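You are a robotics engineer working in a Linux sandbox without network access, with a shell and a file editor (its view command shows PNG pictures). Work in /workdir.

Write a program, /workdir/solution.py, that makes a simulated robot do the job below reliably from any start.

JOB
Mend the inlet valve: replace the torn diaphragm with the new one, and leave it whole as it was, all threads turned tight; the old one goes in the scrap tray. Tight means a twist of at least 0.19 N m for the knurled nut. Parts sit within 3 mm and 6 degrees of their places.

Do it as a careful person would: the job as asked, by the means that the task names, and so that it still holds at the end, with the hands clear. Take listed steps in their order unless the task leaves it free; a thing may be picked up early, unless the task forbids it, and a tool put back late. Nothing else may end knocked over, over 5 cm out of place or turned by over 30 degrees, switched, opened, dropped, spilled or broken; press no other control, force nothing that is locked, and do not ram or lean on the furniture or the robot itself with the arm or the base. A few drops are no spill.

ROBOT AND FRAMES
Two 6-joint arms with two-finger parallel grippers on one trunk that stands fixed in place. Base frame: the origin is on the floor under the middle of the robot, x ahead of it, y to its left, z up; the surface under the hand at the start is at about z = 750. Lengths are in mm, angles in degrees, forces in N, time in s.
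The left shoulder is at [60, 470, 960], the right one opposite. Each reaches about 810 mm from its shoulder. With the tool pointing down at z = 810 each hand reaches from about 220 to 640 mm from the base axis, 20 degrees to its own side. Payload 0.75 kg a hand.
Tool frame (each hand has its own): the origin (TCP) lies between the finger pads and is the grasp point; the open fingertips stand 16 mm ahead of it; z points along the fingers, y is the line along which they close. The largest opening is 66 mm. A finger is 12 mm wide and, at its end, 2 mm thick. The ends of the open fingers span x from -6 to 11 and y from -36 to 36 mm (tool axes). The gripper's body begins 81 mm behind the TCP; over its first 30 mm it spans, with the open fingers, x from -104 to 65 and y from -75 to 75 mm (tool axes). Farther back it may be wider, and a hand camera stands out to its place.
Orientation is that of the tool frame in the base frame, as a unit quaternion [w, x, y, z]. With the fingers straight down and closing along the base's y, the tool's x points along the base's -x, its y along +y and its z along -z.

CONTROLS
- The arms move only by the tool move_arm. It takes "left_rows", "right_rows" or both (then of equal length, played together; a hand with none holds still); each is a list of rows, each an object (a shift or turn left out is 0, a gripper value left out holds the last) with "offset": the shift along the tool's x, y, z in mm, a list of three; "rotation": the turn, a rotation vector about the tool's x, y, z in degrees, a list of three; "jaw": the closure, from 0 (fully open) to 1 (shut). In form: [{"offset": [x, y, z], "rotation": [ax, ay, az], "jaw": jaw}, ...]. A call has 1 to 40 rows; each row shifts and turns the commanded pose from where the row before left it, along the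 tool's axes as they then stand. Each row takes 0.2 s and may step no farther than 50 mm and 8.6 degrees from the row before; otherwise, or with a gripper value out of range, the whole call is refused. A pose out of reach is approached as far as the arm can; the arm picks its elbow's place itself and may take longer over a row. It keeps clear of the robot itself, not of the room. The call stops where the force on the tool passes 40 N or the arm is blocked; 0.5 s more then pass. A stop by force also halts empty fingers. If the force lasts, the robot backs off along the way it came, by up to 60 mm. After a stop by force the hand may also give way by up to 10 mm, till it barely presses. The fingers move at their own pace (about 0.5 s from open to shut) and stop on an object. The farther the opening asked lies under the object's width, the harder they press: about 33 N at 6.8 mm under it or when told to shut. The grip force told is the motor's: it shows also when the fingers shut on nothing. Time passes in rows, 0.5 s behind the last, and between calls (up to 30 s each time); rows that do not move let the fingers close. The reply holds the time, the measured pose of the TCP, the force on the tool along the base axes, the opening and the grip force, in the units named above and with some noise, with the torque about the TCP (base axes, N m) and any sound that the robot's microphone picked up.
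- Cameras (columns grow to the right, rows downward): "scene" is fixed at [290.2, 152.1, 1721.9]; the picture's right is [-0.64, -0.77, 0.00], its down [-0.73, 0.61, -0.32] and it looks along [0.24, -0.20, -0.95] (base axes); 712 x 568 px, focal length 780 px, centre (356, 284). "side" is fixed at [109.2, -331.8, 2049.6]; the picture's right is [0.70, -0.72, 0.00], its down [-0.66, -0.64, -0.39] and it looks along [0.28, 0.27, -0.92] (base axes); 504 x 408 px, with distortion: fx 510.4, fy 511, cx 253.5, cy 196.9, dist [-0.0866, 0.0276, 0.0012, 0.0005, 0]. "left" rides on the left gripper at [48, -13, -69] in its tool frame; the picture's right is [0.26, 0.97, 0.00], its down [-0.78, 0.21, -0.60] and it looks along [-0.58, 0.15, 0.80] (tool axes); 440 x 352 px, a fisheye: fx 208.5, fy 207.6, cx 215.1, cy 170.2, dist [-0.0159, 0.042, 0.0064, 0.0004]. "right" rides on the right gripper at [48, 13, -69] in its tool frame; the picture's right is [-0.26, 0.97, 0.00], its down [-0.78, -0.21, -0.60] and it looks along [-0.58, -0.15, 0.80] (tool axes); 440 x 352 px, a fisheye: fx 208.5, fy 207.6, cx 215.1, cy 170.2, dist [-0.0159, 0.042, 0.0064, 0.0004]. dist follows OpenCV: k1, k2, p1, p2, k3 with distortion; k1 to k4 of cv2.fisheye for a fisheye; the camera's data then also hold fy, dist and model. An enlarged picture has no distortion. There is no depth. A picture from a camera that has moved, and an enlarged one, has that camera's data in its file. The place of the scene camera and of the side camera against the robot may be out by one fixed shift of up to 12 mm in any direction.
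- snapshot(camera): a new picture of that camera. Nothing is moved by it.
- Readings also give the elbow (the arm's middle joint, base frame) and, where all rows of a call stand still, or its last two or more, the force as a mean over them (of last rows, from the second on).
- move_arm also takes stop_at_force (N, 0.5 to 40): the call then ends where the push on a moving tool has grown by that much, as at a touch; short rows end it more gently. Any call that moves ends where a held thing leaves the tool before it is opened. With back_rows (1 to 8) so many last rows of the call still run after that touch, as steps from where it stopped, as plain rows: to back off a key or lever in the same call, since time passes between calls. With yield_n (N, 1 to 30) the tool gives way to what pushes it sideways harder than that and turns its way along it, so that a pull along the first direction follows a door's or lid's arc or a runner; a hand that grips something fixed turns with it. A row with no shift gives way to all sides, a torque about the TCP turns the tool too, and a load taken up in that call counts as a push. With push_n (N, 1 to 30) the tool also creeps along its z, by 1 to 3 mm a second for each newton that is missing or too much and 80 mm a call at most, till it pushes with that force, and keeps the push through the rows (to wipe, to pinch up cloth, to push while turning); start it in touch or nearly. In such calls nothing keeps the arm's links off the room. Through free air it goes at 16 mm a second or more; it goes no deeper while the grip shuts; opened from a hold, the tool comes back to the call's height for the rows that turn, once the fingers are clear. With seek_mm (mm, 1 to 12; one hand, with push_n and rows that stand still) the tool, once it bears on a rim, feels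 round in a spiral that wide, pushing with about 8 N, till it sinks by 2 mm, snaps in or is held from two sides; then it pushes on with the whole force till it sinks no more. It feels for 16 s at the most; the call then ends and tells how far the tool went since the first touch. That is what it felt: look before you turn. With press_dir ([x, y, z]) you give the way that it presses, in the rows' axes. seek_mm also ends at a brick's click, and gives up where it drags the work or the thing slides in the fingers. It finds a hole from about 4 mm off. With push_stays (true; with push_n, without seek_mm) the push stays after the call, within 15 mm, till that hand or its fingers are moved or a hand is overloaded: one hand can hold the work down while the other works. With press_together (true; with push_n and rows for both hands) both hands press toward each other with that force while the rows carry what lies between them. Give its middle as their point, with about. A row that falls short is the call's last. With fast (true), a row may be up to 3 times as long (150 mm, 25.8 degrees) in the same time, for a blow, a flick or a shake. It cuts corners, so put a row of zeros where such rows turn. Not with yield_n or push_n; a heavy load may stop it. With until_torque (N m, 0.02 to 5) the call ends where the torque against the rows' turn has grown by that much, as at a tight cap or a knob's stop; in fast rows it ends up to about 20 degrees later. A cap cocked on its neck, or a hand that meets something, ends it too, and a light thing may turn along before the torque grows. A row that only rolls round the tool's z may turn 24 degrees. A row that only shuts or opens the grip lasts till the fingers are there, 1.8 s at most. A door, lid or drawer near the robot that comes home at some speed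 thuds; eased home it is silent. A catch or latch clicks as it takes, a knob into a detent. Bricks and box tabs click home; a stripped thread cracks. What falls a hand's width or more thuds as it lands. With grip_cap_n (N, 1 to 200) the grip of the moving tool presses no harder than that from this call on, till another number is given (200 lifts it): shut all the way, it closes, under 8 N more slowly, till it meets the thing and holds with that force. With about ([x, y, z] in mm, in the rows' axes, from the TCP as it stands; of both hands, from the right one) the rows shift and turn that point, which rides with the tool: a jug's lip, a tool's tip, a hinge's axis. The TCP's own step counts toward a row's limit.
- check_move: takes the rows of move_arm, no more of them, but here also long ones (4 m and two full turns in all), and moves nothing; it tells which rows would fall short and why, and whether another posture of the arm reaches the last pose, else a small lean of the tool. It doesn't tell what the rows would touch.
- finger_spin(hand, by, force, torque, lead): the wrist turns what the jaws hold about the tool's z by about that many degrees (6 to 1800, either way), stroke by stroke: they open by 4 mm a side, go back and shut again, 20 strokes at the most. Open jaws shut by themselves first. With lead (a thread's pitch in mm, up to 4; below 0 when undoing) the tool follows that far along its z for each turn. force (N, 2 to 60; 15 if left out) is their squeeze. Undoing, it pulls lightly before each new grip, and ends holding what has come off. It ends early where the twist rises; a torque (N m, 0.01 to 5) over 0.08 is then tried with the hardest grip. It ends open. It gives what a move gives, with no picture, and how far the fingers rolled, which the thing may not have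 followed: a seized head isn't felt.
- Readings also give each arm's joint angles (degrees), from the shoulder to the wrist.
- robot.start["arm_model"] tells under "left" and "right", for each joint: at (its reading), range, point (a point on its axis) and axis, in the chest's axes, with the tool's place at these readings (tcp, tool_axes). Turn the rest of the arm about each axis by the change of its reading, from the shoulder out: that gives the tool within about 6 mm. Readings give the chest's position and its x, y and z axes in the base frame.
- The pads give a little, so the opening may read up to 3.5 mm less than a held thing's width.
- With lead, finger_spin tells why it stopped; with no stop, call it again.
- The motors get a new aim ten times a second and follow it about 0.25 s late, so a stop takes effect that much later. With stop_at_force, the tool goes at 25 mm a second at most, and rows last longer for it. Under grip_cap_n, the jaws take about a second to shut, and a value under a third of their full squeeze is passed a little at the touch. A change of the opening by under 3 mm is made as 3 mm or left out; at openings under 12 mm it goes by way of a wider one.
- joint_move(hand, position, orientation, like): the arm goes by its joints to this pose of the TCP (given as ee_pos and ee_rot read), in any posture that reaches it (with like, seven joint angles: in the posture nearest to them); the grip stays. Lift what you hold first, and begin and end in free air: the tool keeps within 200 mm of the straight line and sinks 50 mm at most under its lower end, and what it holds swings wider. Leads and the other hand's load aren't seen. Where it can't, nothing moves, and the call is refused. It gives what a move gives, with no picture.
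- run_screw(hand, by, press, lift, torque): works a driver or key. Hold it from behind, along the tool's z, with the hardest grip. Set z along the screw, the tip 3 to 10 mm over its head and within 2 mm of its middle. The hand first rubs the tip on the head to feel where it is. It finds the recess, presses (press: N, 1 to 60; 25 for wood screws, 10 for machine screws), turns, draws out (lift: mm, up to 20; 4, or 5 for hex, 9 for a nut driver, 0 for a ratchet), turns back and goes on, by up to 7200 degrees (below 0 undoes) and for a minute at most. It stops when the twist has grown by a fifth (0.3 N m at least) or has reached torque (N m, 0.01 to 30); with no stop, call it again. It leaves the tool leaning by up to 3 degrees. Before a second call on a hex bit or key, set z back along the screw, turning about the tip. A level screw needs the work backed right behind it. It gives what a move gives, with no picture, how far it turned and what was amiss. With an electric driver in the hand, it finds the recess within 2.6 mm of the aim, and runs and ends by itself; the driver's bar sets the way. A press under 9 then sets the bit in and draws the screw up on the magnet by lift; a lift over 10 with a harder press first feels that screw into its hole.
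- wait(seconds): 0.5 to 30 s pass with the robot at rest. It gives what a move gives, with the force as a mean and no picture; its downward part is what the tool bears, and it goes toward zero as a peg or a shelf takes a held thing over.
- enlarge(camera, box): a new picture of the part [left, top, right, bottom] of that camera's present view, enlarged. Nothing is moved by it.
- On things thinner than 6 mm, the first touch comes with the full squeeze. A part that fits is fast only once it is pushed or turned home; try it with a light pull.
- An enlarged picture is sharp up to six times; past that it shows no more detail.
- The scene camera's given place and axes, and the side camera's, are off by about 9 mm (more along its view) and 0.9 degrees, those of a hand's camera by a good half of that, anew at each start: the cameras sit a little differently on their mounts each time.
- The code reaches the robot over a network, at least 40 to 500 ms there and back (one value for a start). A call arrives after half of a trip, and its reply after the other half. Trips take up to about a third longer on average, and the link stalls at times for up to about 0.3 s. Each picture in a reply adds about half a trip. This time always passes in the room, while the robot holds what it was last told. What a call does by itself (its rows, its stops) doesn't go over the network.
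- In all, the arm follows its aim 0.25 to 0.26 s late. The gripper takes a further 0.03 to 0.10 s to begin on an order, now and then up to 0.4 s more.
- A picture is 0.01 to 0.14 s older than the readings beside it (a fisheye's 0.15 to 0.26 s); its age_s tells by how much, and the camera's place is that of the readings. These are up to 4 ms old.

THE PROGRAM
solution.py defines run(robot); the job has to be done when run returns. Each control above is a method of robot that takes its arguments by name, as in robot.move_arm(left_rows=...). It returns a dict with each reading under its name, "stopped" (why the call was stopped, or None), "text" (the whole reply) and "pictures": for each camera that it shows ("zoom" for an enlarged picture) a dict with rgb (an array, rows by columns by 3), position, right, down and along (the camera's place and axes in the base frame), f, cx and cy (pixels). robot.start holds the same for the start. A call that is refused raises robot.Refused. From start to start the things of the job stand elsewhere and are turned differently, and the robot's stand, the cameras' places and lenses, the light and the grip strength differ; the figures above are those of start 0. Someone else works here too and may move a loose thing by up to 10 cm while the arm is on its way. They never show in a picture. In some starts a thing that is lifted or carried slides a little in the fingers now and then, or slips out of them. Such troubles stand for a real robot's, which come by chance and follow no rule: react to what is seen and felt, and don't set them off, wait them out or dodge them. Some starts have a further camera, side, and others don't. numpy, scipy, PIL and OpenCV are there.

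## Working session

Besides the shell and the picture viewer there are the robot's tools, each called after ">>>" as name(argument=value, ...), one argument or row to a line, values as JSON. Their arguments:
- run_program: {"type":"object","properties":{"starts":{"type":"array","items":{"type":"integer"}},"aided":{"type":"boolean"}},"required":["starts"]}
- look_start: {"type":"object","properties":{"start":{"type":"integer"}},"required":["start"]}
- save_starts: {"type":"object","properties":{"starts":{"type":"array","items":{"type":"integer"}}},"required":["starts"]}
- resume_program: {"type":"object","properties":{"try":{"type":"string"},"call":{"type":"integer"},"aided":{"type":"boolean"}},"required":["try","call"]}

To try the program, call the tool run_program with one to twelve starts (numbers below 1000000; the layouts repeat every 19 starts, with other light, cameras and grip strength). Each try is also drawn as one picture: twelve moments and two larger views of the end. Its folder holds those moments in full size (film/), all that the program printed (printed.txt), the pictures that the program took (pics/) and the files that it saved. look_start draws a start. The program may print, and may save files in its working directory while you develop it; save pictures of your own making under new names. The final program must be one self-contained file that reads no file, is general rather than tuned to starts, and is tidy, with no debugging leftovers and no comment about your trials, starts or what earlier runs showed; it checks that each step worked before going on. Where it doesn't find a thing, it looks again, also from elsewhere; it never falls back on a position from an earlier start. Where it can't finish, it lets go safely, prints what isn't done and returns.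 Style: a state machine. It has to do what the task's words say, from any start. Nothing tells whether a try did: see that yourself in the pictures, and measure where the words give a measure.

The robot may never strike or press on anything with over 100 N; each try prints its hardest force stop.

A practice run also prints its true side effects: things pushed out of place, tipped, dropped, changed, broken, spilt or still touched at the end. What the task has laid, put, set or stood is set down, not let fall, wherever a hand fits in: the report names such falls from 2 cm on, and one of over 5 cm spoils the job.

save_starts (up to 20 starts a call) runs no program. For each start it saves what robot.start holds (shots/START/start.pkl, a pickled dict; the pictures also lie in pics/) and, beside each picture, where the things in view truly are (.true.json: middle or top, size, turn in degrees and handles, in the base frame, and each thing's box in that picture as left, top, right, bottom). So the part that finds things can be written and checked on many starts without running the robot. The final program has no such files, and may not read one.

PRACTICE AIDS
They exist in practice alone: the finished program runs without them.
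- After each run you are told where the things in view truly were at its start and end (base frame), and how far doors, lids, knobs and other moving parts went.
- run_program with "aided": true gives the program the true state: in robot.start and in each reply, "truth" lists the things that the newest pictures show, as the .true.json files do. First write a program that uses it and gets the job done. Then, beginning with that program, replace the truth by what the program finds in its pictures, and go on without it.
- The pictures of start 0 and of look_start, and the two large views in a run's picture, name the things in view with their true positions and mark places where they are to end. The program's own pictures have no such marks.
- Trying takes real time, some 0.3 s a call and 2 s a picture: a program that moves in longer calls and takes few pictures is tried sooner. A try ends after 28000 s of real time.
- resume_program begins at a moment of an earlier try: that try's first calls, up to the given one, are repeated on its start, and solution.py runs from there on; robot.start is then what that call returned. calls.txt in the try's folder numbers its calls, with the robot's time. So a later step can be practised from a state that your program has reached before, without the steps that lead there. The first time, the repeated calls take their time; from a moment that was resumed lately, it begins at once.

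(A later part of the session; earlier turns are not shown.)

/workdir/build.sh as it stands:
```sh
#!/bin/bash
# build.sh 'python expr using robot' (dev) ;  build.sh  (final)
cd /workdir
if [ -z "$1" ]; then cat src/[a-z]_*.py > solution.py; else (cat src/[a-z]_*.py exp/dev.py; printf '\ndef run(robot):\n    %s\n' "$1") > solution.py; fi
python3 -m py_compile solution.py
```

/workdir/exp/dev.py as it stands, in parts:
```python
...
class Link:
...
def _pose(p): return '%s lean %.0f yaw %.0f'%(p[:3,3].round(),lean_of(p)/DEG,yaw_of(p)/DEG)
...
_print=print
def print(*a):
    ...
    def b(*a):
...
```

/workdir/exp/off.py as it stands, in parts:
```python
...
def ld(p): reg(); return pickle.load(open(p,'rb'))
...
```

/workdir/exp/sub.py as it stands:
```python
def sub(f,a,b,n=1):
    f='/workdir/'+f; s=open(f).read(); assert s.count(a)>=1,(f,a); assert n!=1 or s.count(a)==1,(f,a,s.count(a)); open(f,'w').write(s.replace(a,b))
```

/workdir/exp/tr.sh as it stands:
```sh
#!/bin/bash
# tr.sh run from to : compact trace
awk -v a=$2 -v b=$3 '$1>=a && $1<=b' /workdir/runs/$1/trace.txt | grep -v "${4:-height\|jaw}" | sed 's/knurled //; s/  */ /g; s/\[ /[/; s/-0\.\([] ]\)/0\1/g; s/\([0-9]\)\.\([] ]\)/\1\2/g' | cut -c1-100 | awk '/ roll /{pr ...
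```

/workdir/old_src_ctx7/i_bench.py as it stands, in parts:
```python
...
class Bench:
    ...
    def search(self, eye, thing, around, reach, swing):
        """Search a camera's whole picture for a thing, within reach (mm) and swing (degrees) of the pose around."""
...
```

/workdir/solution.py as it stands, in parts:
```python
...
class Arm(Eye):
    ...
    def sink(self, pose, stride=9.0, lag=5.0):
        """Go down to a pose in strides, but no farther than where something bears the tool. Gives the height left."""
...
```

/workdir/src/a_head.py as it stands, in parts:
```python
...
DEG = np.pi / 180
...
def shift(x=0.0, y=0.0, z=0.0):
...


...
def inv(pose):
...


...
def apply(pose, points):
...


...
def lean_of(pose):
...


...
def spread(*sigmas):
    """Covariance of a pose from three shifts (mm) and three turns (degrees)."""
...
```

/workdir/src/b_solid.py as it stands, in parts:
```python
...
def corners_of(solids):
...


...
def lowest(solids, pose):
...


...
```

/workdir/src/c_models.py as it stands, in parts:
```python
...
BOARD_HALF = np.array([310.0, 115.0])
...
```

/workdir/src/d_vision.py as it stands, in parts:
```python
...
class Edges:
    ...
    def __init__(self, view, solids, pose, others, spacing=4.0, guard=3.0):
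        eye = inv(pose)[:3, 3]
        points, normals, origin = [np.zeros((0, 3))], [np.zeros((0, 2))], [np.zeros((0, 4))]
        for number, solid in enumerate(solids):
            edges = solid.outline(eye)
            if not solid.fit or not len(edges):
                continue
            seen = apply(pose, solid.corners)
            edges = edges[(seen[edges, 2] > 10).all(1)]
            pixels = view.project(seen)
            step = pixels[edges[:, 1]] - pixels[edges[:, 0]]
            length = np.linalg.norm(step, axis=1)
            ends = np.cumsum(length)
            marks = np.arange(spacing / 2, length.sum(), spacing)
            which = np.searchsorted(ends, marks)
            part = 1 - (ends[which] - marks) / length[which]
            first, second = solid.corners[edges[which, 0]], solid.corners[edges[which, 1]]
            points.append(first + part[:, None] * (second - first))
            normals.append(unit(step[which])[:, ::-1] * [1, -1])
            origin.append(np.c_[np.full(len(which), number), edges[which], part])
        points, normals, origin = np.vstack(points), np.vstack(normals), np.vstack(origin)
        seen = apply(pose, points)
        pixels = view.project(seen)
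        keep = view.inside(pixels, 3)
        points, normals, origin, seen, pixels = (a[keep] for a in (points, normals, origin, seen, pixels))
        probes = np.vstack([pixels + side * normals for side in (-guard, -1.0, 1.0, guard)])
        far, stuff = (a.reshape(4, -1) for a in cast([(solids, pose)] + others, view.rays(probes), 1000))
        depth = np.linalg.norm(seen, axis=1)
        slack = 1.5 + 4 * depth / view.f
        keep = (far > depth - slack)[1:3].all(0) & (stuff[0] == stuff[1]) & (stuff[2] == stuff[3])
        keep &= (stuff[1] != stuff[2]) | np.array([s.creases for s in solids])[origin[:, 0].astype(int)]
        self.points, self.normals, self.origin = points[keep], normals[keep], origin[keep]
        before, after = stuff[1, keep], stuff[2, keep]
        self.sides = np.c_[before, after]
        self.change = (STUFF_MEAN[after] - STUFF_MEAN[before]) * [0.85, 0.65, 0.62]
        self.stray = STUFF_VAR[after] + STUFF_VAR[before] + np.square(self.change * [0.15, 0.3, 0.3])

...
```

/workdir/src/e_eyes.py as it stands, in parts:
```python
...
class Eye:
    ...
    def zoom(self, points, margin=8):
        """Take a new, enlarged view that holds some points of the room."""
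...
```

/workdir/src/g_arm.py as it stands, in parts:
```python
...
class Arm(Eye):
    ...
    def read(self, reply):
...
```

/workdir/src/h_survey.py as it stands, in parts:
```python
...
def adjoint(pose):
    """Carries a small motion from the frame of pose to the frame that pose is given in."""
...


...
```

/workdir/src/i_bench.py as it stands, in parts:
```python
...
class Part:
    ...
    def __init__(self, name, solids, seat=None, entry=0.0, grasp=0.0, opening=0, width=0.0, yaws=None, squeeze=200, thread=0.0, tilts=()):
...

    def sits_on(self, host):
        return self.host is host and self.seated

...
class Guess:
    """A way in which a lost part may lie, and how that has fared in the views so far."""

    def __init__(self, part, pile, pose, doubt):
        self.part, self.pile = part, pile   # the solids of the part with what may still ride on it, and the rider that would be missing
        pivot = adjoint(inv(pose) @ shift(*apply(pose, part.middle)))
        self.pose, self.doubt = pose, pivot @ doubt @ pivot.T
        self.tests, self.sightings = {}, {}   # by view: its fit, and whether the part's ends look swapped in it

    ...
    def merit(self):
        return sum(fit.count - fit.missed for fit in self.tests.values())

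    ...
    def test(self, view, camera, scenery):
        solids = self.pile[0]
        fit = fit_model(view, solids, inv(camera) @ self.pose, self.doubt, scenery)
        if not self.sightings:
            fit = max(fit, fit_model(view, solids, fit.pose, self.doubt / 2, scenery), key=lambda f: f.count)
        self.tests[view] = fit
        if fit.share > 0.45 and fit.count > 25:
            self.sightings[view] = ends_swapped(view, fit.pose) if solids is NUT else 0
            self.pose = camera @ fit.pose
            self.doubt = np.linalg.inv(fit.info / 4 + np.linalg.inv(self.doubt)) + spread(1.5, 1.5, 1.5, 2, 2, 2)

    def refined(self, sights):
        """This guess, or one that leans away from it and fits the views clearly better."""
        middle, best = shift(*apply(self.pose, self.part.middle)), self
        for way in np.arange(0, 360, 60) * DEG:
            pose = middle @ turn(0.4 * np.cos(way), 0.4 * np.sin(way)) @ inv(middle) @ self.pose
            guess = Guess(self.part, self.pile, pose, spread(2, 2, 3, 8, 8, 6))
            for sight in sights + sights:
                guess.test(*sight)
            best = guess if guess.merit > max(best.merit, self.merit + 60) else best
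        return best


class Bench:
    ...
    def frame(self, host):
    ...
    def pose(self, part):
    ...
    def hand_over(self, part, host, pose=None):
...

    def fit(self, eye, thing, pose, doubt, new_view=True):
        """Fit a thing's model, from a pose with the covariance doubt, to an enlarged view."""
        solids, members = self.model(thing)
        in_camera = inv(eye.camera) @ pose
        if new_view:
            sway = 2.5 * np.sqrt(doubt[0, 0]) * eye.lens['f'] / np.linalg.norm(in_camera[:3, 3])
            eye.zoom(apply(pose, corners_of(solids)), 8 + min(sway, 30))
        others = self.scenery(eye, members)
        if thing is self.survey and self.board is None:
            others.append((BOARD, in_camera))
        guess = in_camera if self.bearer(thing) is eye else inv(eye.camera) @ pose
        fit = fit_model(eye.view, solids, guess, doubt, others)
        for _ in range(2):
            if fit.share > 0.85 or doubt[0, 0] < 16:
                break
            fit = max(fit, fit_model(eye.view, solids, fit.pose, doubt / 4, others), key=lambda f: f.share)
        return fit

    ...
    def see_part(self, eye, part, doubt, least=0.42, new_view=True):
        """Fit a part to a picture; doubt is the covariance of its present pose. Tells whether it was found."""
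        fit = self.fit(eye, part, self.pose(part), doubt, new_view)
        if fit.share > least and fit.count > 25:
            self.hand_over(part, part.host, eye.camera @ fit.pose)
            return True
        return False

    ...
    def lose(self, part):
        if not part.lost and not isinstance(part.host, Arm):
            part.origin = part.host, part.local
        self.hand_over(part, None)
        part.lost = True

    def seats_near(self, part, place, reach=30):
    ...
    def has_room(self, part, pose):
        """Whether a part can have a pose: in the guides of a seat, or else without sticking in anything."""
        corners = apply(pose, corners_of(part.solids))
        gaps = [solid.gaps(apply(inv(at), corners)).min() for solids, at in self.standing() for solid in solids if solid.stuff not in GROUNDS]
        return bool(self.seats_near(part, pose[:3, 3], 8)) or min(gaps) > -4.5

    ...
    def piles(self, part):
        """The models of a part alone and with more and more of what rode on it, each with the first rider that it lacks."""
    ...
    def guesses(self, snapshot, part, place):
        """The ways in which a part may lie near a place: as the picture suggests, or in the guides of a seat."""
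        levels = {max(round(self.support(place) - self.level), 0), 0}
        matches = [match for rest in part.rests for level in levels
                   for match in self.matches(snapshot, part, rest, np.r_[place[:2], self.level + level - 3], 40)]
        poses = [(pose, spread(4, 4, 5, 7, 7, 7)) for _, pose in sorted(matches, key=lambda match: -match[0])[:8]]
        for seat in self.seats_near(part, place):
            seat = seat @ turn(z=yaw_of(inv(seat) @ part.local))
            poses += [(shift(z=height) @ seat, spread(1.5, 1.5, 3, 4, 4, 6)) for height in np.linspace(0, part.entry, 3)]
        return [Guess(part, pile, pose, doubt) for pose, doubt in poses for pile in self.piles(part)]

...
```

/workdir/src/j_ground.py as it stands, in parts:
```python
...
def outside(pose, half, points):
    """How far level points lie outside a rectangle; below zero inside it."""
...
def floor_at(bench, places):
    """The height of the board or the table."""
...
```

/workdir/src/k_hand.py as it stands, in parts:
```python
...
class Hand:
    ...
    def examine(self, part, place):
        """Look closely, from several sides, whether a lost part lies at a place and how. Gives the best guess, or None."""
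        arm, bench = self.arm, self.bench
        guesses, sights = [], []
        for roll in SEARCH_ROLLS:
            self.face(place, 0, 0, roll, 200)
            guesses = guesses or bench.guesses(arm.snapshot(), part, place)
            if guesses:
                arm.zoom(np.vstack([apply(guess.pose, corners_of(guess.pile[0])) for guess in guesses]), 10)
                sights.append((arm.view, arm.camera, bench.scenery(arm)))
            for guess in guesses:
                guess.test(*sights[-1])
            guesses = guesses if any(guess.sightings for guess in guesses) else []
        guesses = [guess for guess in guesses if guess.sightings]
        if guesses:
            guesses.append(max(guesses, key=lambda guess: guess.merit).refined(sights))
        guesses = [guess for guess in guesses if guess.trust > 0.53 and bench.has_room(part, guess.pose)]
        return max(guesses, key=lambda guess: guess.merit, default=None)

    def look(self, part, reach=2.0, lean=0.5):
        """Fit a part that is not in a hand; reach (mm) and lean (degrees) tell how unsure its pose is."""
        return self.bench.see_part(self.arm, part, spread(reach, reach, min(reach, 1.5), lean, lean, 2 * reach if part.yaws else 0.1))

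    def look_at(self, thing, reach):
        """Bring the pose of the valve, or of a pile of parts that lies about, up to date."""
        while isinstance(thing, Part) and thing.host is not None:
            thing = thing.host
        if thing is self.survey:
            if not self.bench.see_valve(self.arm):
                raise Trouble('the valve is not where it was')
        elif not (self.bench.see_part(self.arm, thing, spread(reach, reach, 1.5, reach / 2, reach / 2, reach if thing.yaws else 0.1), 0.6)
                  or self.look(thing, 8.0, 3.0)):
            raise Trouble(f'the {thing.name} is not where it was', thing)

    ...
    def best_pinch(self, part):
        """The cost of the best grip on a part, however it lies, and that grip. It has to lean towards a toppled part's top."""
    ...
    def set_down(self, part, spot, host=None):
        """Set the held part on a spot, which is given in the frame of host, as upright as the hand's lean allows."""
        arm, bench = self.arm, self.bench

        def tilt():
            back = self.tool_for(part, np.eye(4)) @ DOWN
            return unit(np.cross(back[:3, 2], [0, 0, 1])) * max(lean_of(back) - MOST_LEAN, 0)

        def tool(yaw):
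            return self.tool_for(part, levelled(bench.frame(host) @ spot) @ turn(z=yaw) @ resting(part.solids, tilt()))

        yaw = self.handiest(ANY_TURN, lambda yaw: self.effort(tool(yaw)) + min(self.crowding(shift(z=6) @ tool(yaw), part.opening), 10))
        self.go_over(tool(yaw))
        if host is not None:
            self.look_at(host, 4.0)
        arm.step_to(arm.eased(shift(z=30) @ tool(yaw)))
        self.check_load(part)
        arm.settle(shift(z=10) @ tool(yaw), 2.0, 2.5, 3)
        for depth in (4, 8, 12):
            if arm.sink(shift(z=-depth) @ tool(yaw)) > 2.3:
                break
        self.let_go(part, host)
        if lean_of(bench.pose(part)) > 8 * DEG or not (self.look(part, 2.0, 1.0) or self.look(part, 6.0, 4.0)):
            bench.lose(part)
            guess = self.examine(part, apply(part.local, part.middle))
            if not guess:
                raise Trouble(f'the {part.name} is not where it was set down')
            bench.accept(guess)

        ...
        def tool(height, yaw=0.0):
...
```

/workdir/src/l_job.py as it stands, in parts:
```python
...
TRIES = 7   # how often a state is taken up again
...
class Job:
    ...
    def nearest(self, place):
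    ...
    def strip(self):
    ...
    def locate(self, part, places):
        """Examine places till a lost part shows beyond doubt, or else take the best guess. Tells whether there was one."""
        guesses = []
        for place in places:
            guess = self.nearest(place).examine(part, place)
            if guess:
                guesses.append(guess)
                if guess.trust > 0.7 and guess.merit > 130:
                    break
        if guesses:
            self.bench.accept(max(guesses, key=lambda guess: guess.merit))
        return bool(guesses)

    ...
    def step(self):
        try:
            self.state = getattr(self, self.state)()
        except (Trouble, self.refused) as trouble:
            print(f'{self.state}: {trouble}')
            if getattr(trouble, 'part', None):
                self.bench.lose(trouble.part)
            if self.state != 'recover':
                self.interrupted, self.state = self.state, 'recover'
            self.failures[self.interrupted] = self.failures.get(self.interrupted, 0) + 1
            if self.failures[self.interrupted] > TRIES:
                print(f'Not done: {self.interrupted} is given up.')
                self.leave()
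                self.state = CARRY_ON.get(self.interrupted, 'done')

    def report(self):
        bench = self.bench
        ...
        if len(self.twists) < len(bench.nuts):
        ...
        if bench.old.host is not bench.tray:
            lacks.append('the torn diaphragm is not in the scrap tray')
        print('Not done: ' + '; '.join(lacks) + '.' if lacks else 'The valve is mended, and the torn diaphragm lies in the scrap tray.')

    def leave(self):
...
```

View /tmp/o.png

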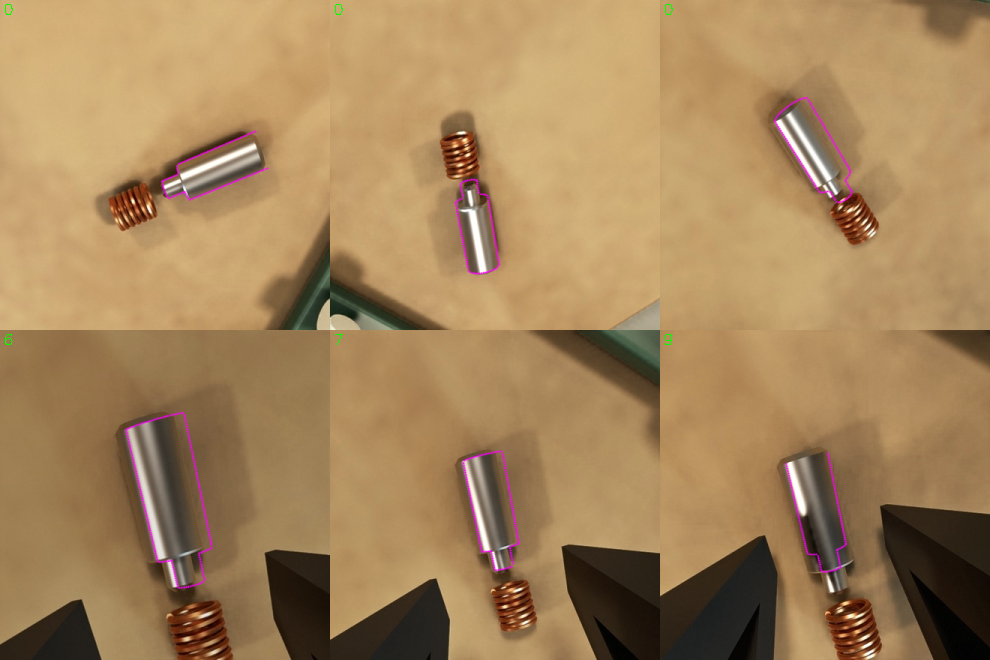

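```bash
cd /workdir && exp/tr.sh 056_start123 921 934 "valve\|jaw" | cut -c1-120;  exp/tr.sh 056_start123 1096 1124 "valve\|jaw" | cut -c1-120; ls runs/056_start123/*.pkl | xargs -n1 basename | tr '\n' ' '; cat > /tmp/a.py <<'E'
exec(open('/workdir/exp/off.py').read())
class L: n=0
CUR['link']=L()
for f in ('056_start123/s0731_move_plunger','050_start122/s0119_recover'):
    job=ld('/workdir/runs/%s.pkl'%f); b=job.bench
    part=b.plunger if '123' in f else b.new
    part.lost=False
    _print(f,_pose(part.local),'level',b.level,'lowest',lowest(part.solids,part.local),'floor',floor_at(b,part.local[:3,3]),outside(b.board,BOARD_HALF,part.local[:3,3]),_pose(b.pose(b.spring)))
    for h in job.hands:
        E=[];H=[]
        ef,hi=h.effort,h.hindrance
        h.effort=lambda t:(E.append(ef(t)),E[-1])[1]; h.hindrance=lambda *a:(H.append(hi(*a)),H[-1])[1]
        r=h.best_pinch(part); _print(h.arm.name,r[0],len(E),np.isfinite(E).sum(),np.isfinite(H).sum())
E
python3 -W ignore /tmp/a.py; exp/tr.sh 050_start122 100 150 "valve\|jaw" | cut -c1-120
```

```text
 921 see#13 l new diaphragm 0.84 n262 [0.6 1.8 0 0.2 0 0 ]
 921 pinch right 18.5 lean 72 slant 16
 921 pinch left inf False
 921 spot plunger [272 -44 748]
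 923 PICK right plunger t 1529
 927 see#14 r plunger 0.51 n77 [6.5 3.6 -1.2 0.6 0.8 0 ]
 928 see#15 r plunger 0.69 n71 [4.7 1.2 -1 1.2 0.2 0 ]
 930 see#16 r plunger 0.37 n68 [0 2.1 0.8 0.3 0.1 0 ]
 931 see#17 r plunger 0.75 n74 [19.7 3.1 -0.7 -1.4 1.4 0 ]
 932 STOP stopped in row 5 (right hand): the force on the tool passed its limit at 40 N (the reading
 932 settle [-8.8 -2.9 -29.7]
 932 PRINT move_plunger: the hand does not get down to the plunger
 932 === STATE recover t 1539
1097 exam#67 -81/0.23/L90
1097 FOUND plunger [431 -29 759] lean 92 yaw 146 on None 129 0.83
1097 === STATE move_plunger t 1827
1100 see#19 l new diaphragm 0.85 n265 [-0.2 0.8 0 0 0 0 ]
1100 pinch right 19.7 lean 75 slant 17
1100 pinch left inf False
1100 spot plunger [272 -44 748]
1102 PICK right plunger t 1840
1106 see#20 r plunger 0.53 n78 [4.5 2.5 0.8 0.7 0.7 0 ]
1107 see#21 r plunger 0.68 n65 [10 -1.5 0.1 0.8 1 0 ]
1109 see#22 r plunger 0.48 n92 [-0.6 2.1 0.2 -0.1 -0.1 0 ]
1110 see#23 r plunger 0.78 n82 [12.9 0.5 0.1 -0.8 0.8 0 ]
1111 PRINT move_plunger: a pose is beyond the right arm's joints
1111 === STATE recover t 1850
1119 === STATE move_plunger t 1861
1124 see#25 l new diaphragm 0.85 n269 [1.2 -1.7 -0.2 -0.2 -0.1 0 ]
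1124 pinch right inf False
1124 pinch left inf False
1124 PRINT move_plunger: no hand gets at the plunger
1124 PRINT Not done: move_plunger is given up.
exams.pkl log.pkl overview1037.pkl overview475.pkl overview572.pkl overview689.pkl overview753.pkl overview846.pkl overview949.pkl s0436_move_plunger.pkl s0459_recover.pkl s0654_move_plunger.pkl s0672_recover.pkl s0731_move_plunger.pkl s0737_recover.pkl s0918_move_plunger.pkl s0932_recover.pkl s1097_move_plunger.pkl s1111_recover.pkl s1119_move_plunger.pkl s1126_done.pkl shots.pkl 056_start123/s0731_move_plunger [430. -29. 759.] lean 94 yaw 141 level 756.8829064198273 lowest 751.6137949130007 floor 756.8829064198273 -60.16278930542897 [461. -49. 762.] lean 91 yaw 139
right inf 238 125 0
left inf 238 58 0
050_start122/s0119_recover [ 443. -278.  762.] lean 157 yaw -175 level 759.594298461835 lowest 738.1477171658394 floor 750.594298461835 4.1332859717260675 [ 572. -198.  830.] lean 0 yaw -127
right inf 394 273 0
left inf 394 0 0
 103 exam#0 345/0.87/L0; 343/0.86/L0; -329/0.20/L0
 106 exam#0 407/0.64/L1; 404/0.64/L1; -457/0.13/L0
 106 refined 407 -> 407 [503 86 758] lean 1 yaw -89
 106 FOUND scrap tray [503 86 758] lean 1 yaw -89 on None 407 0.85
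 109 EXAMINE right new diaphragm t 208
 113 exam#1 43/0.56/L9; 39/0.61/L141; -88/0.24/L119
 116 exam#1 -7/0.43/L9; -32/0.30/L141; -135/0.36/L119
 119 exam#1 150/1.00/L157; -43/0.45/L14; -243/0.22/L119
 119 refined 150 -> 363 [443 -278 762] lean 157 yaw -175
 119 FOUND new diaphragm [443 -278 762] lean 157 yaw -175 on None 363 0.93
 119 === STATE bring_near t 226
 119 pinch right inf False
 119 pinch left inf False
 119 PRINT bring_near: no hand gets at the new diaphragm
 119 === STATE recover t 226
 135 EXAMINE right new diaphragm t 264
 139 exam#2 47/0.56/L9; 7/0.52/L135; -19/0.45/L139
 142 exam#2 2/0.44/L9; -70/0.28/L135; -139/0.35/L119
 145 exam#2 -39/0.44/L9; -167/0.19/L135; -218/0.23/L119
 145 refined -39 -> 603 [445 -278 758] lean 22 yaw 2
 145 FOUND new diaphragm [445 -278 758] lean 22 yaw 2 on None 603 0.81
 145 === STATE bring_near t 285
 145 pinch right 1.4 lean 15 slant 9
 145 pinch left inf False
 145 spot new diaphragm [392 -144 751]
 145 PICK right new diaphragm t 285
 149 see#27 r new diaphragm 0.83 n304 [-0.2 0.4 -0.1 -0.1 0.3 0 ]
```

```bash
cd /workdir && cat > /tmp/e.py <<'E'
exec(open('/workdir/exp/sub.py').read())
sub('src/i_bench.py','''    def sits_on(self, host):''','''    def own_doubt(self, pose, doubt):
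        """A covariance of the part's pose, brought from base axes about its middle into its own frame."""
        pivot = adjoint(inv(pose) @ shift(*apply(pose, self.middle)))
        return pivot @ doubt @ pivot.T

    def sits_on(self, host):''')
sub('src/i_bench.py','''        pivot = adjoint(inv(pose) @ shift(*apply(pose, part.middle)))
        self.pose, self.doubt = pose, pivot @ doubt @ pivot.T
''','''        self.pose, self.doubt = pose, part.own_doubt(pose, doubt)
''')
sub('src/i_bench.py','''        if fit.share > least and fit.count > 25:
            self.hand_over''','''        if fit.share > least and fit.count > 25 and not self.sunk(part, eye.camera @ fit.pose):
            self.hand_over''')
sub('src/i_bench.py','''    def fit(self, eye, thing, pose, doubt, new_view=True):''','''    def sunk(self, part, pose):
        """Whether a pose would put a part deep into the board or the table."""
        corners = apply(pose, corners_of(part.solids))
        return corners[:, 2].min() < floor_at(self, corners).min() - 9

    def fit(self, eye, thing, pose, doubt, new_view=True):''')
sub('src/i_bench.py','''or min(gaps) > -4.5''','''or (min(gaps) > -4.5 and not self.sunk(part, pose))''')
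sub('src/k_hand.py','''    def look(self, part, reach=2.0, lean=0.5):
        """Fit a part that is not in a hand; reach (mm) and lean (degrees) tell how unsure its pose is."""
        return self.bench.see_part(self.arm, part, spread(reach, reach, min(reach, 1.5), lean, lean, 2 * reach if part.yaws else 0.1))
''','''    def look(self, part, reach, lean, least=0.42):
        """Fit a part that is not in a hand; reach (mm) and lean (degrees) tell how unsure its pose is."""
        pose = self.bench.pose(part)
        doubt = spread(reach, reach, 1.5, lean, lean, 1.7 * reach if part.yaws or lean_of(pose) > 20 * DEG else 0.1)
        return self.bench.see_part(self.arm, part, part.own_doubt(pose, doubt), least)
''')
sub('src/k_hand.py','''        elif not (self.bench.see_part(self.arm, thing, spread(reach, reach, 1.5, reach / 2, reach / 2, reach if thing.yaws else 0.1), 0.6)
                  or self.look(thing, 8.0, 3.0)):''','''        elif not (self.look(thing, reach, reach / 2, 0.6) or self.look(thing, 8.0, 3.0)):''')
sub('src/k_hand.py','''        if guesses:
            guesses.append(max(guesses, key=lambda guess: guess.merit).refined(sights))
''','''        leaders = {lean_of(guess.pose) < 45 * DEG: guess for guess in sorted(guesses, key=lambda guess: guess.merit)}
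        guesses += [guess.refined(sights) for guess in leaders.values()]
''')
sub('src/l_job.py','''        guesses = []
        for place in places:
            guess = self.nearest(place).examine(part, place)
            if guess:
                guesses.append(guess)
                if guess.trust > 0.7 and guess.merit > 130:
                    break''','''        guesses = []
        for place in places:
            guess = self.nearest(place).examine(part, place)
            if guess:
                guesses.append(guess)
                if guess.trust > 0.7 and guess.merit > np.clip(5 * part.size, 70, 130):
                    break''')
E
python3 /tmp/e.py; grep -n "\.look(" src/*; python3 - <<'E'
import re,glob
for f in sorted(glob.glob('/workdir/runs/04[3-9]*/trace.txt')+glob.glob('/workdir/runs/05*/trace.txt')):
    for l in open(f):
        if 'FOUND' in l and 'tray' not in l and int(l.split()[0])>125: print(f.split('/')[3],l.strip())
E
exp/tr.sh 050_start133 465 600 | grep -v "exam#" | cut -c1-120
```

```text
src/k_hand.py:168:        elif not (self.look(thing, reach, reach / 2, 0.6) or self.look(thing, 8.0, 3.0)):
src/k_hand.py:347:        if lean_of(bench.pose(part)) > 8 * DEG or not (self.look(part, 2.0, 1.0) or self.look(part, 6.0, 4.0)):
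044_start101 456 FOUND knurled nut [ 399. -334.  776.] lean 179 yaw 179 on None
044_start101 492 FOUND knurled nut [ 402. -350.  775.] lean 92 yaw -162 on None
044_start101 525 FOUND knurled nut [ 403. -353.  760.] lean 0 yaw 4 on None
044_start101 570 FOUND coil [ 272. -223.  781.] lean 179 yaw 165 on None
045_start101 456 FOUND coil [ 266. -246.  752.] lean 3 yaw -135 on None
045_start101 503 FOUND bonnet [ 351. -146.  757.] lean 7 yaw -38 on None
045_start101 621 FOUND yoke [ 459. -174.  773.] lean 2 yaw -81 on None
045_start101 671 FOUND torn diaphragm [233. -23. 751.] lean 0 yaw -0 on None
045_start101 716 FOUND new diaphragm [ 410. -302.  777.] lean 119 yaw -161 on None
045_start101 832 FOUND plunger [519. -98. 765.] lean 90 yaw -118 on None
045_start101 875 FOUND spring [489.  59. 759.] lean 5 yaw 1 on None
046_start112 256 FOUND knurled nut [ 497. -120.  866.] lean 7 yaw -2 on None
046_start118 509 FOUND bonnet [ 401. -436.  754.] lean 1 yaw -180 on None
047_start114 891 FOUND torn diaphragm [210. -34. 748.] lean 1 yaw 5 on None
048_start101 406 FOUND yoke [ 281. -144.  749.] lean 1 yaw -53 on None
048_start101 466 FOUND coil [ 390. -206.  781.] lean 91 yaw 53 on None
048_start101 502 FOUND coil [ 296. -251.  753.] lean 0 yaw -99 on None
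048_start101 647 FOUND bonnet [ 693. -173.  771.] lean 106 yaw -95 on None
049_start101 641 FOUND bonnet [ 322. -223.  770.] lean 27 yaw -39 on None 333 0.90
049_start101 672 FOUND spacer ring [ 376. -132.  759.] lean 2 yaw -1 on None 270 0.91
049_start101 734 FOUND bonnet [ 324. -220.  758.] lean 18 yaw -46 on None 284 0.92
050_start122 145 FOUND new diaphragm [ 445. -278.  758.] lean 22 yaw 2 on None 603 0.81
050_start122 799 FOUND knurled nut [ 364. -359.  753.] lean 0 yaw -0 on None 267 0.85
050_start125 653 FOUND yoke [272. 296. 752.] lean 1 yaw -60 on None 642 0.96
050_start126 739 FOUND knurled nut [ 618. -354.  752.] lean 1 yaw -0 on None 273 0.88
050_start127 353 FOUND yoke [ 470. -122.  854.] lean 0 yaw -115 on valve 434 0.95
050_start127 606 FOUND coil [ 526. -282.  760.] lean 0 yaw -121 on None 253 0.80
050_start127 708 FOUND knurled nut [ 474. -382.  760.] lean 1 yaw -1 on None 201 0.84
050_start128 646 FOUND yoke [ 317. -258.  750.] lean 0 yaw -118 on None 679 0.95
050_start133 598 FOUND plunger [ 542. -116.  801.] lean 93 yaw -38 on None -40 0.59
050_start133 729 FOUND plunger [775. -45. 760.] lean 83 yaw -88 on None -3 0.59
050_start133 998 FOUND plunger [717. -59. 767.] lean 93 yaw 79 on None 4 0.53
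050_start133 1246 FOUND plunger [781.  20. 759.] lean 13 yaw 1 on None -5 0.59
050_start133 1375 FOUND spring [ 513. -102.  797.] lean 84 yaw -107 on None 23 0.60
050_start133 1502 FOUND plunger [753. 200. 768.] lean 93 yaw -20 on None -13 0.53
050_start133 1633 FOUND plunger [740. 122. 777.] lean 88 yaw -134 on None 59 0.73
055_start133 507 FOUND spring [ 314. -160.  749.] lean 1 yaw -0 on None 168 0.94
056_start123 641 FOUND plunger [433. -29. 761.] lean 91 yaw 87 on None 123 0.85
056_start123 654 FOUND spring [461. -49. 762.] lean 91 yaw 139 on None 147 0.82
056_start123 731 FOUND plunger [430. -29. 759.] lean 94 yaw 141 on None 148 0.87
056_start123 918 FOUND plunger [431. -31. 757.] lean 88 yaw -113 on None 126 0.75
056_start123 1097 FOUND plunger [431. -29. 759.] lean 92 yaw 146 on None 129 0.83
 465 see#106 r valve 0.95 n195 [0.5 0.4 1.2 0.2 0 0 ]
 465 EXAMINE right plunger t 669
 486 EXAMINE right plunger t 708
 496 refined -47 -> -47 [456 -384 767] lean 88 yaw 12
 496 EXAMINE right plunger t 729
 508 EXAMINE right plunger t 763
 520 refined -6 -> -6 [673 -514 761] lean 91 yaw -31
 542 EXAMINE right plunger t 826
 552 refined -40 -> -40 [542 -116 801] lean 93 yaw -38
 552 EXAMINE right plunger t 845
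 564 EXAMINE right plunger t 868
 576 EXAMINE right plunger t 918
 586 refined -41 -> -41 [370 -91 764] lean 21 yaw 2
 586 EXAMINE right plunger t 941
 598 FOUND plunger [542 -116 801] lean 93 yaw -38 on None -40 0.59
 598 === STATE move_plunger t 964
```

```bash
cd /workdir && cat > /tmp/e.py <<'E'
exec(open('/workdir/exp/sub.py').read())
sub('src/i_bench.py','''    def __init__(self, part, pile, pose, doubt):
''','''    def __init__(self, part, pile, pose, doubt, credit=0):
''')
sub('src/i_bench.py','''        self.tests, self.sightings = {}, {}''','''        self.credit = credit                  # its merit before any view
        self.tests, self.sightings = {}, {}''')
sub('src/i_bench.py','''        return sum(fit.count - fit.missed''','''        return self.credit + sum(fit.count - fit.missed''')
sub('src/i_bench.py','''        if fit.share > 0.45 and fit.count > 25:
            self.sightings''','''        if fit.share > 0.45 and fit.count > (12 if fit.share > 0.7 else 25):
            self.sightings''')
sub('src/i_bench.py','''spread(2, 2, 3, 8, 8, 6))''','''spread(2, 2, 3, 8, 8, 6), self.credit)''')
sub('src/i_bench.py','''            poses += [(shift(z=height) @ seat, spread(1.5, 1.5, 3, 4, 4, 6)) for height in np.linspace(0, part.entry, 3)]
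        return [Guess(part, pile, pose, doubt) for pose, doubt in poses for pile in self.piles(part)]''','''            starts += [(shift(z=height) @ seat, spread(1.5, 1.5, 3, 4, 4, 6), 35) for height in np.linspace(0, part.entry, 3)]
        return [Guess(part, pile, *start) for start in starts for pile in self.piles(part)]''')
sub('src/i_bench.py','''        poses = [(pose, spread(4, 4, 5, 7, 7, 7))''','''        starts = [(pose, spread(4, 4, 5, 7, 7, 7))''')
sub('src/i_bench.py','''        self.hand_over(part, None)
        part.lost = True
''','''        self.hand_over(part, None)
        part.lost, part.seated = True, False
''')
sub('src/k_hand.py','''                arm.zoom(np.vstack([apply(guess.pose, corners_of(guess.pile[0])) for guess in guesses]), 10)
''','''                alive = [guess for guess in guesses if guess.sightings or guess.merit >= 0]
                arm.zoom(np.vstack([apply(guess.pose, corners_of(guess.pile[0])) for guess in alive]), 10)
''')
sub('src/k_hand.py','''if guess.trust > 0.53 and bench.has_room''','''if guess.trust > 0.53 and guess.merit > 62 and bench.has_room''')
E
python3 /tmp/e.py; grep -h FOUND runs/04[6-9]*/trace.txt runs/05*/trace.txt | grep "tray\|new dia" | awk '{print $3,$(NF-1),$NF}' | grep -v None | sort -k2 -n | head -8;  grep -h -B1 "FOUND" runs/046*/trace.txt | grep refined | awk '{print $5}' | sort -n | head -5; ./build.sh "drive(load(robot,'/workdir/runs/050_start133/s0458_recover.pkl'),'move_plunger')"
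```

```text
scrap 279 0.75
new 363 0.93
scrap 389 0.80
scrap 407 0.85
scrap 420 0.84
scrap 482 0.90
scrap 488 0.88
scrap 514 0.88
```

>>> resume_program(
  try="050_start133",
  call=458,
  aided=true,
)

```text
start 133: the program ran to its end; ended at 984 s after 189 calls; force stops 0; side effects: none; picture: runs/057_start133/film.png
truly, at the start (base frame, mm): inlet valve body middle [527.0, -127.0, 816.0], turned -110.0 degrees; new diaphragm middle [475.0, -358.0, 770.0], turned -3.0 degrees; valve bonnet middle [527.0, -127.0, 832.0], turned -110.0 degrees; spacer ring middle [527.0, -127.0, 819.0], turned -110.0 degrees; solenoid coil middle [516.0, -123.0, 839.0], turned -110.0 degrees; yoke plate middle [527.0, -127.0, 857.0], turned -110.0 degrees; coil plug middle [494.0, -114.0, 842.0], turned -110.0 degrees; knurled nut middle [540.0, -91.0, 869.0], turned -110.0 degrees; knurled nut middle [514.0, -162.0, 869.0], turned -110.0 degrees; inlet scrap top [448.0, 134.0, 763.0], turned -89.0 degrees; scrap tray middle [448.0, 134.0, 770.0], turned -89.0 degrees; inlet valve parts board middle [510.0, -80.0, 754.0], turned -89.0 degrees
truly, at the end (base frame, mm): inlet valve body middle [487.0, -162.0, 816.0], turned -107.0 degrees; new diaphragm middle [474.0, -360.0, 770.0], turned -4.0 degrees; plunger middle [474.0, -359.0, 789.0], turned 178.0 degrees; valve bonnet middle [307.0, -164.0, 781.0], turned -120.0 degrees; spacer ring middle [307.0, -164.0, 768.0], turned -120.0 degrees; solenoid coil middle [455.0, -464.0, 765.0], turned -151.0 degrees; yoke plate middle [311.0, -275.0, 754.0], turned -150.0 degrees; coil plug middle [443.0, -444.0, 768.0], turned -151.0 degrees; knurled nut middle [359.0, -80.0, 757.0], turned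 5.0 degrees; knurled nut middle [551.0, -323.0, 766.0], turned -25.0 degrees; torn diaphragm middle [488.0, -162.0, 800.0], turned -108.0 degrees; inlet scrap top [447.0, 133.0, 763.0], turned -89.0 degrees; green shorts middle [702.0, 429.0, 781.0], its own corners (two of the hem, then the upper outer ends) [[742.0, 475.0, 751.0], [636.0, 456.0, 751.0], [624.0, 444.0, 784.0], [699.0, 534.0, 752.0]], the middle of its top edge [622.0, 394.0, 807.0], 22% lying open; inlet valve leaflet middle [810.0, 54.0, 883.0], turned -87.0 degrees; scrap tray middle [447.0, 133.0, 770.0], turned -89.0 degrees; teal napkin middle [620.0, -555.0, 769.0], its own corners [[691.0, -563.0, 752.0], [665.0, -637.0, 751.0], [624.0, -586.0, 799.0], [642.0, -472.0, 751.0]], 26% lying open
The spring shows nowhere; it will be felt for where it came from. @647
```

```bash
cd /workdir && exp/tr.sh 057_start133 465 650 | grep -v "exam#[1-9]" | cut -c1-150; grep -B14 -A8 STOP runs/050_start131/trace.txt | cut -c1-150
```

```text
 465 see#0 r valve 0.92 n189 [0.7 0 1 0.2 -0.1 -0.1]
 465 EXAMINE right plunger t 669
 469 exam#0 48/0.84/L1-sp; 48/0.84/L2-sp; 39/0.61/L0-sp
 472 exam#0 79/0.94/L0-sp; 76/0.91/L0-sp; 62/0.78/L2-sp
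 475 exam#0 114/0.97/L3-sp; 110/0.97/L2-sp; 93/0.92/L1-sp
 475 refined 114 -> 114 [483 -356 772] lean 3 yaw 177
 475 sits True [-0.3 1.1 -1.8 -0.7 -4.2 179.2]
 475 FOUND plunger [484 -357 774] lean 0 yaw 177 on new diaphragm 114 0.96
 475 EXAMINE right spring t 686
 487 refined 28 -> 28 [483 -355 802] lean 1 yaw 177
 496 strays [[782.0, 163.0, 754.0], [790.0, 203.0, 754.0], [567.0, 207.0, 763.0], [506.0, 263.0, 754
 498 EXAMINE left spring t 728
 509 refined -124 -> -124 [760 184 760] lean 82 yaw 90
 509 EXAMINE left spring t 746
 520 refined -73 -> -73 [758 193 764] lean 98 yaw 87
 520 refined -62 -> -62 [794 167 763] lean 1 yaw -0
 520 EXAMINE left spring t 765
 535 EXAMINE right spring t 791
 547 EXAMINE right spring t 807
 558 refined 18 -> 18 [560 -320 762] lean 90 yaw -93
 558 EXAMINE right spring t 826
 568 refined 10 -> 10 [455 -458 755] lean 3 yaw 0
 568 refined 78 -> 78 [441 -443 760] lean 89 yaw 34
 588 strays [[221.0, 119.0, 754.0]]
 588 EXAMINE left spring t 869
 601 EXAMINE right spring t 894
 612 refined -1 -> -1 [512 -99 793] lean 92 yaw -113
 612 refined 2 -> 2 [511 -104 796] lean 7 yaw -0
 612 EXAMINE right spring t 912
 625 EXAMINE right spring t 933
 635 refined 37 -> 37 [451 -438 760] lean 86 yaw -160
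 637 EXAMINE left spring t 967
 647 refined -82 -> -82 [763 193 763] lean 101 yaw 91
 647 PRINT The spring shows nowhere; it will be felt for where it came from.
 360   settle [1.5 0.4 0.1]
 362   sink left 3.9 [0.6 1.5] F 25.4
 364   jaw 46 45.9
 366   see#74 r yoke 0.93 n269 [-0.1  0.7  1.6  0.  -0.  -0.1]
 366 PICK right coil t 554
 371   see#75 r valve 0.80 n318 [ 1.   0.3 -0.2  0.   0.   0.1]
 373   see#76 r valve 0.80 n276 [-0.2  0.1  0.   0.   0.   0. ]
 374   settle [-0.   0.1  0.2]
 375   jaw 0 39.9
 378   see#77 r coil@hand 0.82 n220 [-0.   0.2  0.5  0.3 -0.1 -0.2]
 378   spot coil [ 304. -508.  749.]
 378 SET_DOWN right coil t 570
 383   see#78 r coil@hand 0.74 n205 [ 0.2  0.5  0.5  0.5 -0.1 -0.3]
 384   settle [ 0.1  0.1 -0.4]
 386   STOP stopped in row 2 (right hand): the force on the tool passed its limit at 40 N (the readings are from
 386   sink left 5.3 [ 1.2 -1.1] F 2.0
 388   jaw 54 54.0
 390   see#79 r coil 0.84 n194 [ 0.3  1.   0.9  0.  -0.6  0. ]
 390 PICK right bonnet t 587
 395   see#80 r valve 0.65 n272 [-0.2  0.   0.7  0.2  0.2 -0. ]
 395   see#81 r valve 0.66 n275 [-0.2  0.   0.7  0.2  0.1 -0. ]
 397   see#82 r valve 0.68 n212 [-0.5  0.2 -0.3  0.2  0.4  0.1]
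 397   see#83 r valve 0.70 n218 [-0.5  0.2 -0.4  0.2  0.2  0.2]
```

```bash
cd /workdir && python3 - <<'E'
import re,glob
rows=[]
for f in sorted(glob.glob('/workdir/runs/046*/trace.txt')+glob.glob('/workdir/runs/050*/trace.txt')):
    cur=None
    for l in open(f):
        if 'SET_DOWN' in l: cur=[f.split('/')[3],l.split()[3]]; rows.append(cur)
        elif re.search('PICK|INSERT|STATE',l): cur=None
        elif cur and 'sink left' in l: cur.append((float(l.split()[3]),float(l.split()[-1])))
import numpy as np
from collections import Counter
print(Counter(len(r)-2 for r in rows))
print('first-only F',np.percentile([r[2][1] for r in rows if len(r)==3],[0,10,50,90,100]))
print('two: first F',np.percentile([r[2][1] for r in rows if len(r)>3],[0,10,50,90,100]),'last F',np.percentile([r[-1][1] for r in rows if len(r)>3],[0,10,50,90,100]))
for r in sorted(rows,key=lambda r:-r[-1][1] if len(r)>2 else 0)[:8]+[r for r in rows if '131' in r[0] and r[1]=='coil']: print(r)
E
```

```text
Counter({1: 164, 2: 4, 0: 1})
first-only F [ 2.    8.23 12.6  20.28 25.4 ]
two: first F [5.4  5.46 5.95 8.82 9.9 ] last F [ 7.    7.33  8.35 11.4  12.6 ]
['050_start131', 'yoke', (3.9, 25.4)]
['046_start112', 'yoke', (5.1, 24.5)]
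['046_start105', 'knurled', (4.2, 23.6)]
['046_start113', 'coil', (3.7, 23.0)]
['046_start121', 'knurled', (4.0, 23.0)]
['050_start125', 'yoke', (4.9, 22.6)]
['046_start119', 'knurled', (4.7, 22.0)]
['046_start109', 'knurled', (4.0, 21.8)]
['050_start131', 'coil', (5.3, 2.0)]
```

```bash
cd /workdir && cat > /tmp/e.py <<'E'
exec(open('/workdir/exp/sub.py').read())
sub('src/k_hand.py','''        for depth in (4, 8, 12):
            if arm.sink(shift(z=-depth) @ tool(yaw)) > 2.3:''','''        for depth in (2, 4.5, 8, 12):
            if arm.sink(shift(z=-depth) @ tool(yaw)) > 2.3 or arm.force[2] > 10:''')
sub('src/d_vision.py','''        points, normals, origin = [np.zeros((0, 3))], [np.zeros((0, 2))], [np.zeros((0, 4))]
        for number, solid in enumerate(solids):''','''        points, normals, creased = [np.zeros((0, 3))], [np.zeros((0, 2))], []
        for solid in solids:''')
sub('src/d_vision.py','''            origin.append(np.c_[np.full(len(which), number), edges[which], part])
        points, normals, origin = np.vstack(points), np.vstack(normals), np.vstack(origin)
''','''            creased += [solid.creases] * len(which)
        points, normals, creased = np.vstack(points), np.vstack(normals), np.array(creased, bool)
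''')
sub('src/d_vision.py','''        points, normals, origin, seen, pixels = (a[keep] for a in (points, normals, origin, seen, pixels))''','''        points, normals, creased, seen, pixels = (a[keep] for a in (points, normals, creased, seen, pixels))''')
sub('src/d_vision.py','''        keep &= (stuff[1] != stuff[2]) | np.array([s.creases for s in solids])[origin[:, 0].astype(int)]
        self.points, self.normals, self.origin = points[keep], normals[keep], origin[keep]
        before, after = stuff[1, keep], stuff[2, keep]
        self.sides = np.c_[before, after]
''','''        keep &= (stuff[1] != stuff[2]) | creased
        self.points, self.normals = points[keep], normals[keep]
        before, after = stuff[1, keep], stuff[2, keep]
''')
sub('src/l_job.py','''            lacks.append('the torn diaphragm is not in the scrap tray')
''','''            lacks.append('the torn diaphragm is not in the scrap tray')
        lacks += [f'{state} was given up' for state, count in self.failures.items() if count > TRIES]
''')
sub('src/l_job.py','''                print(f'Not done: {self.interrupted} is given up.')
''','')
E
python3 /tmp/e.py; ./build.sh; python3 -m pyflakes solution.py 2>&1 | head; awk 'length>130{print FILENAME": "FNR": "length}' src/*.py; python3 - <<'E'
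import re,ast
s=open('/workdir/solution.py').read()
names=set()
for n in ast.walk(ast.parse(s)):
    if isinstance(n,(ast.FunctionDef,ast.ClassDef)): names.add(n.name)
    if isinstance(n,ast.Name) and isinstance(n.ctx,ast.Store): names.add(n.id)
    if isinstance(n,ast.Attribute) and isinstance(n.ctx,ast.Store): names.add(n.attr)
    if isinstance(n,ast.arg): names.add(n.arg)
print([n for n in names if len(re.findall(r'\b'+n+r'\b',s))<2])
E
```

```text
python3.13: No module named pyflakes
src/g_arm.py: 116: 131
src/i_bench.py: 8: 138
src/i_bench.py: 61: 136
src/i_bench.py: 284: 142
src/i_bench.py: 291: 139
src/i_bench.py: 306: 135
src/j_ground.py: 98: 140
src/k_hand.py: 85: 146
src/k_hand.py: 93: 134
src/k_hand.py: 288: 147
src/k_hand.py: 337: 136
src/l_job.py: 7: 134
src/l_job.py: 272: 148
src/l_job.py: 324: 137
src/l_job.py: 358: 136
['run']
```

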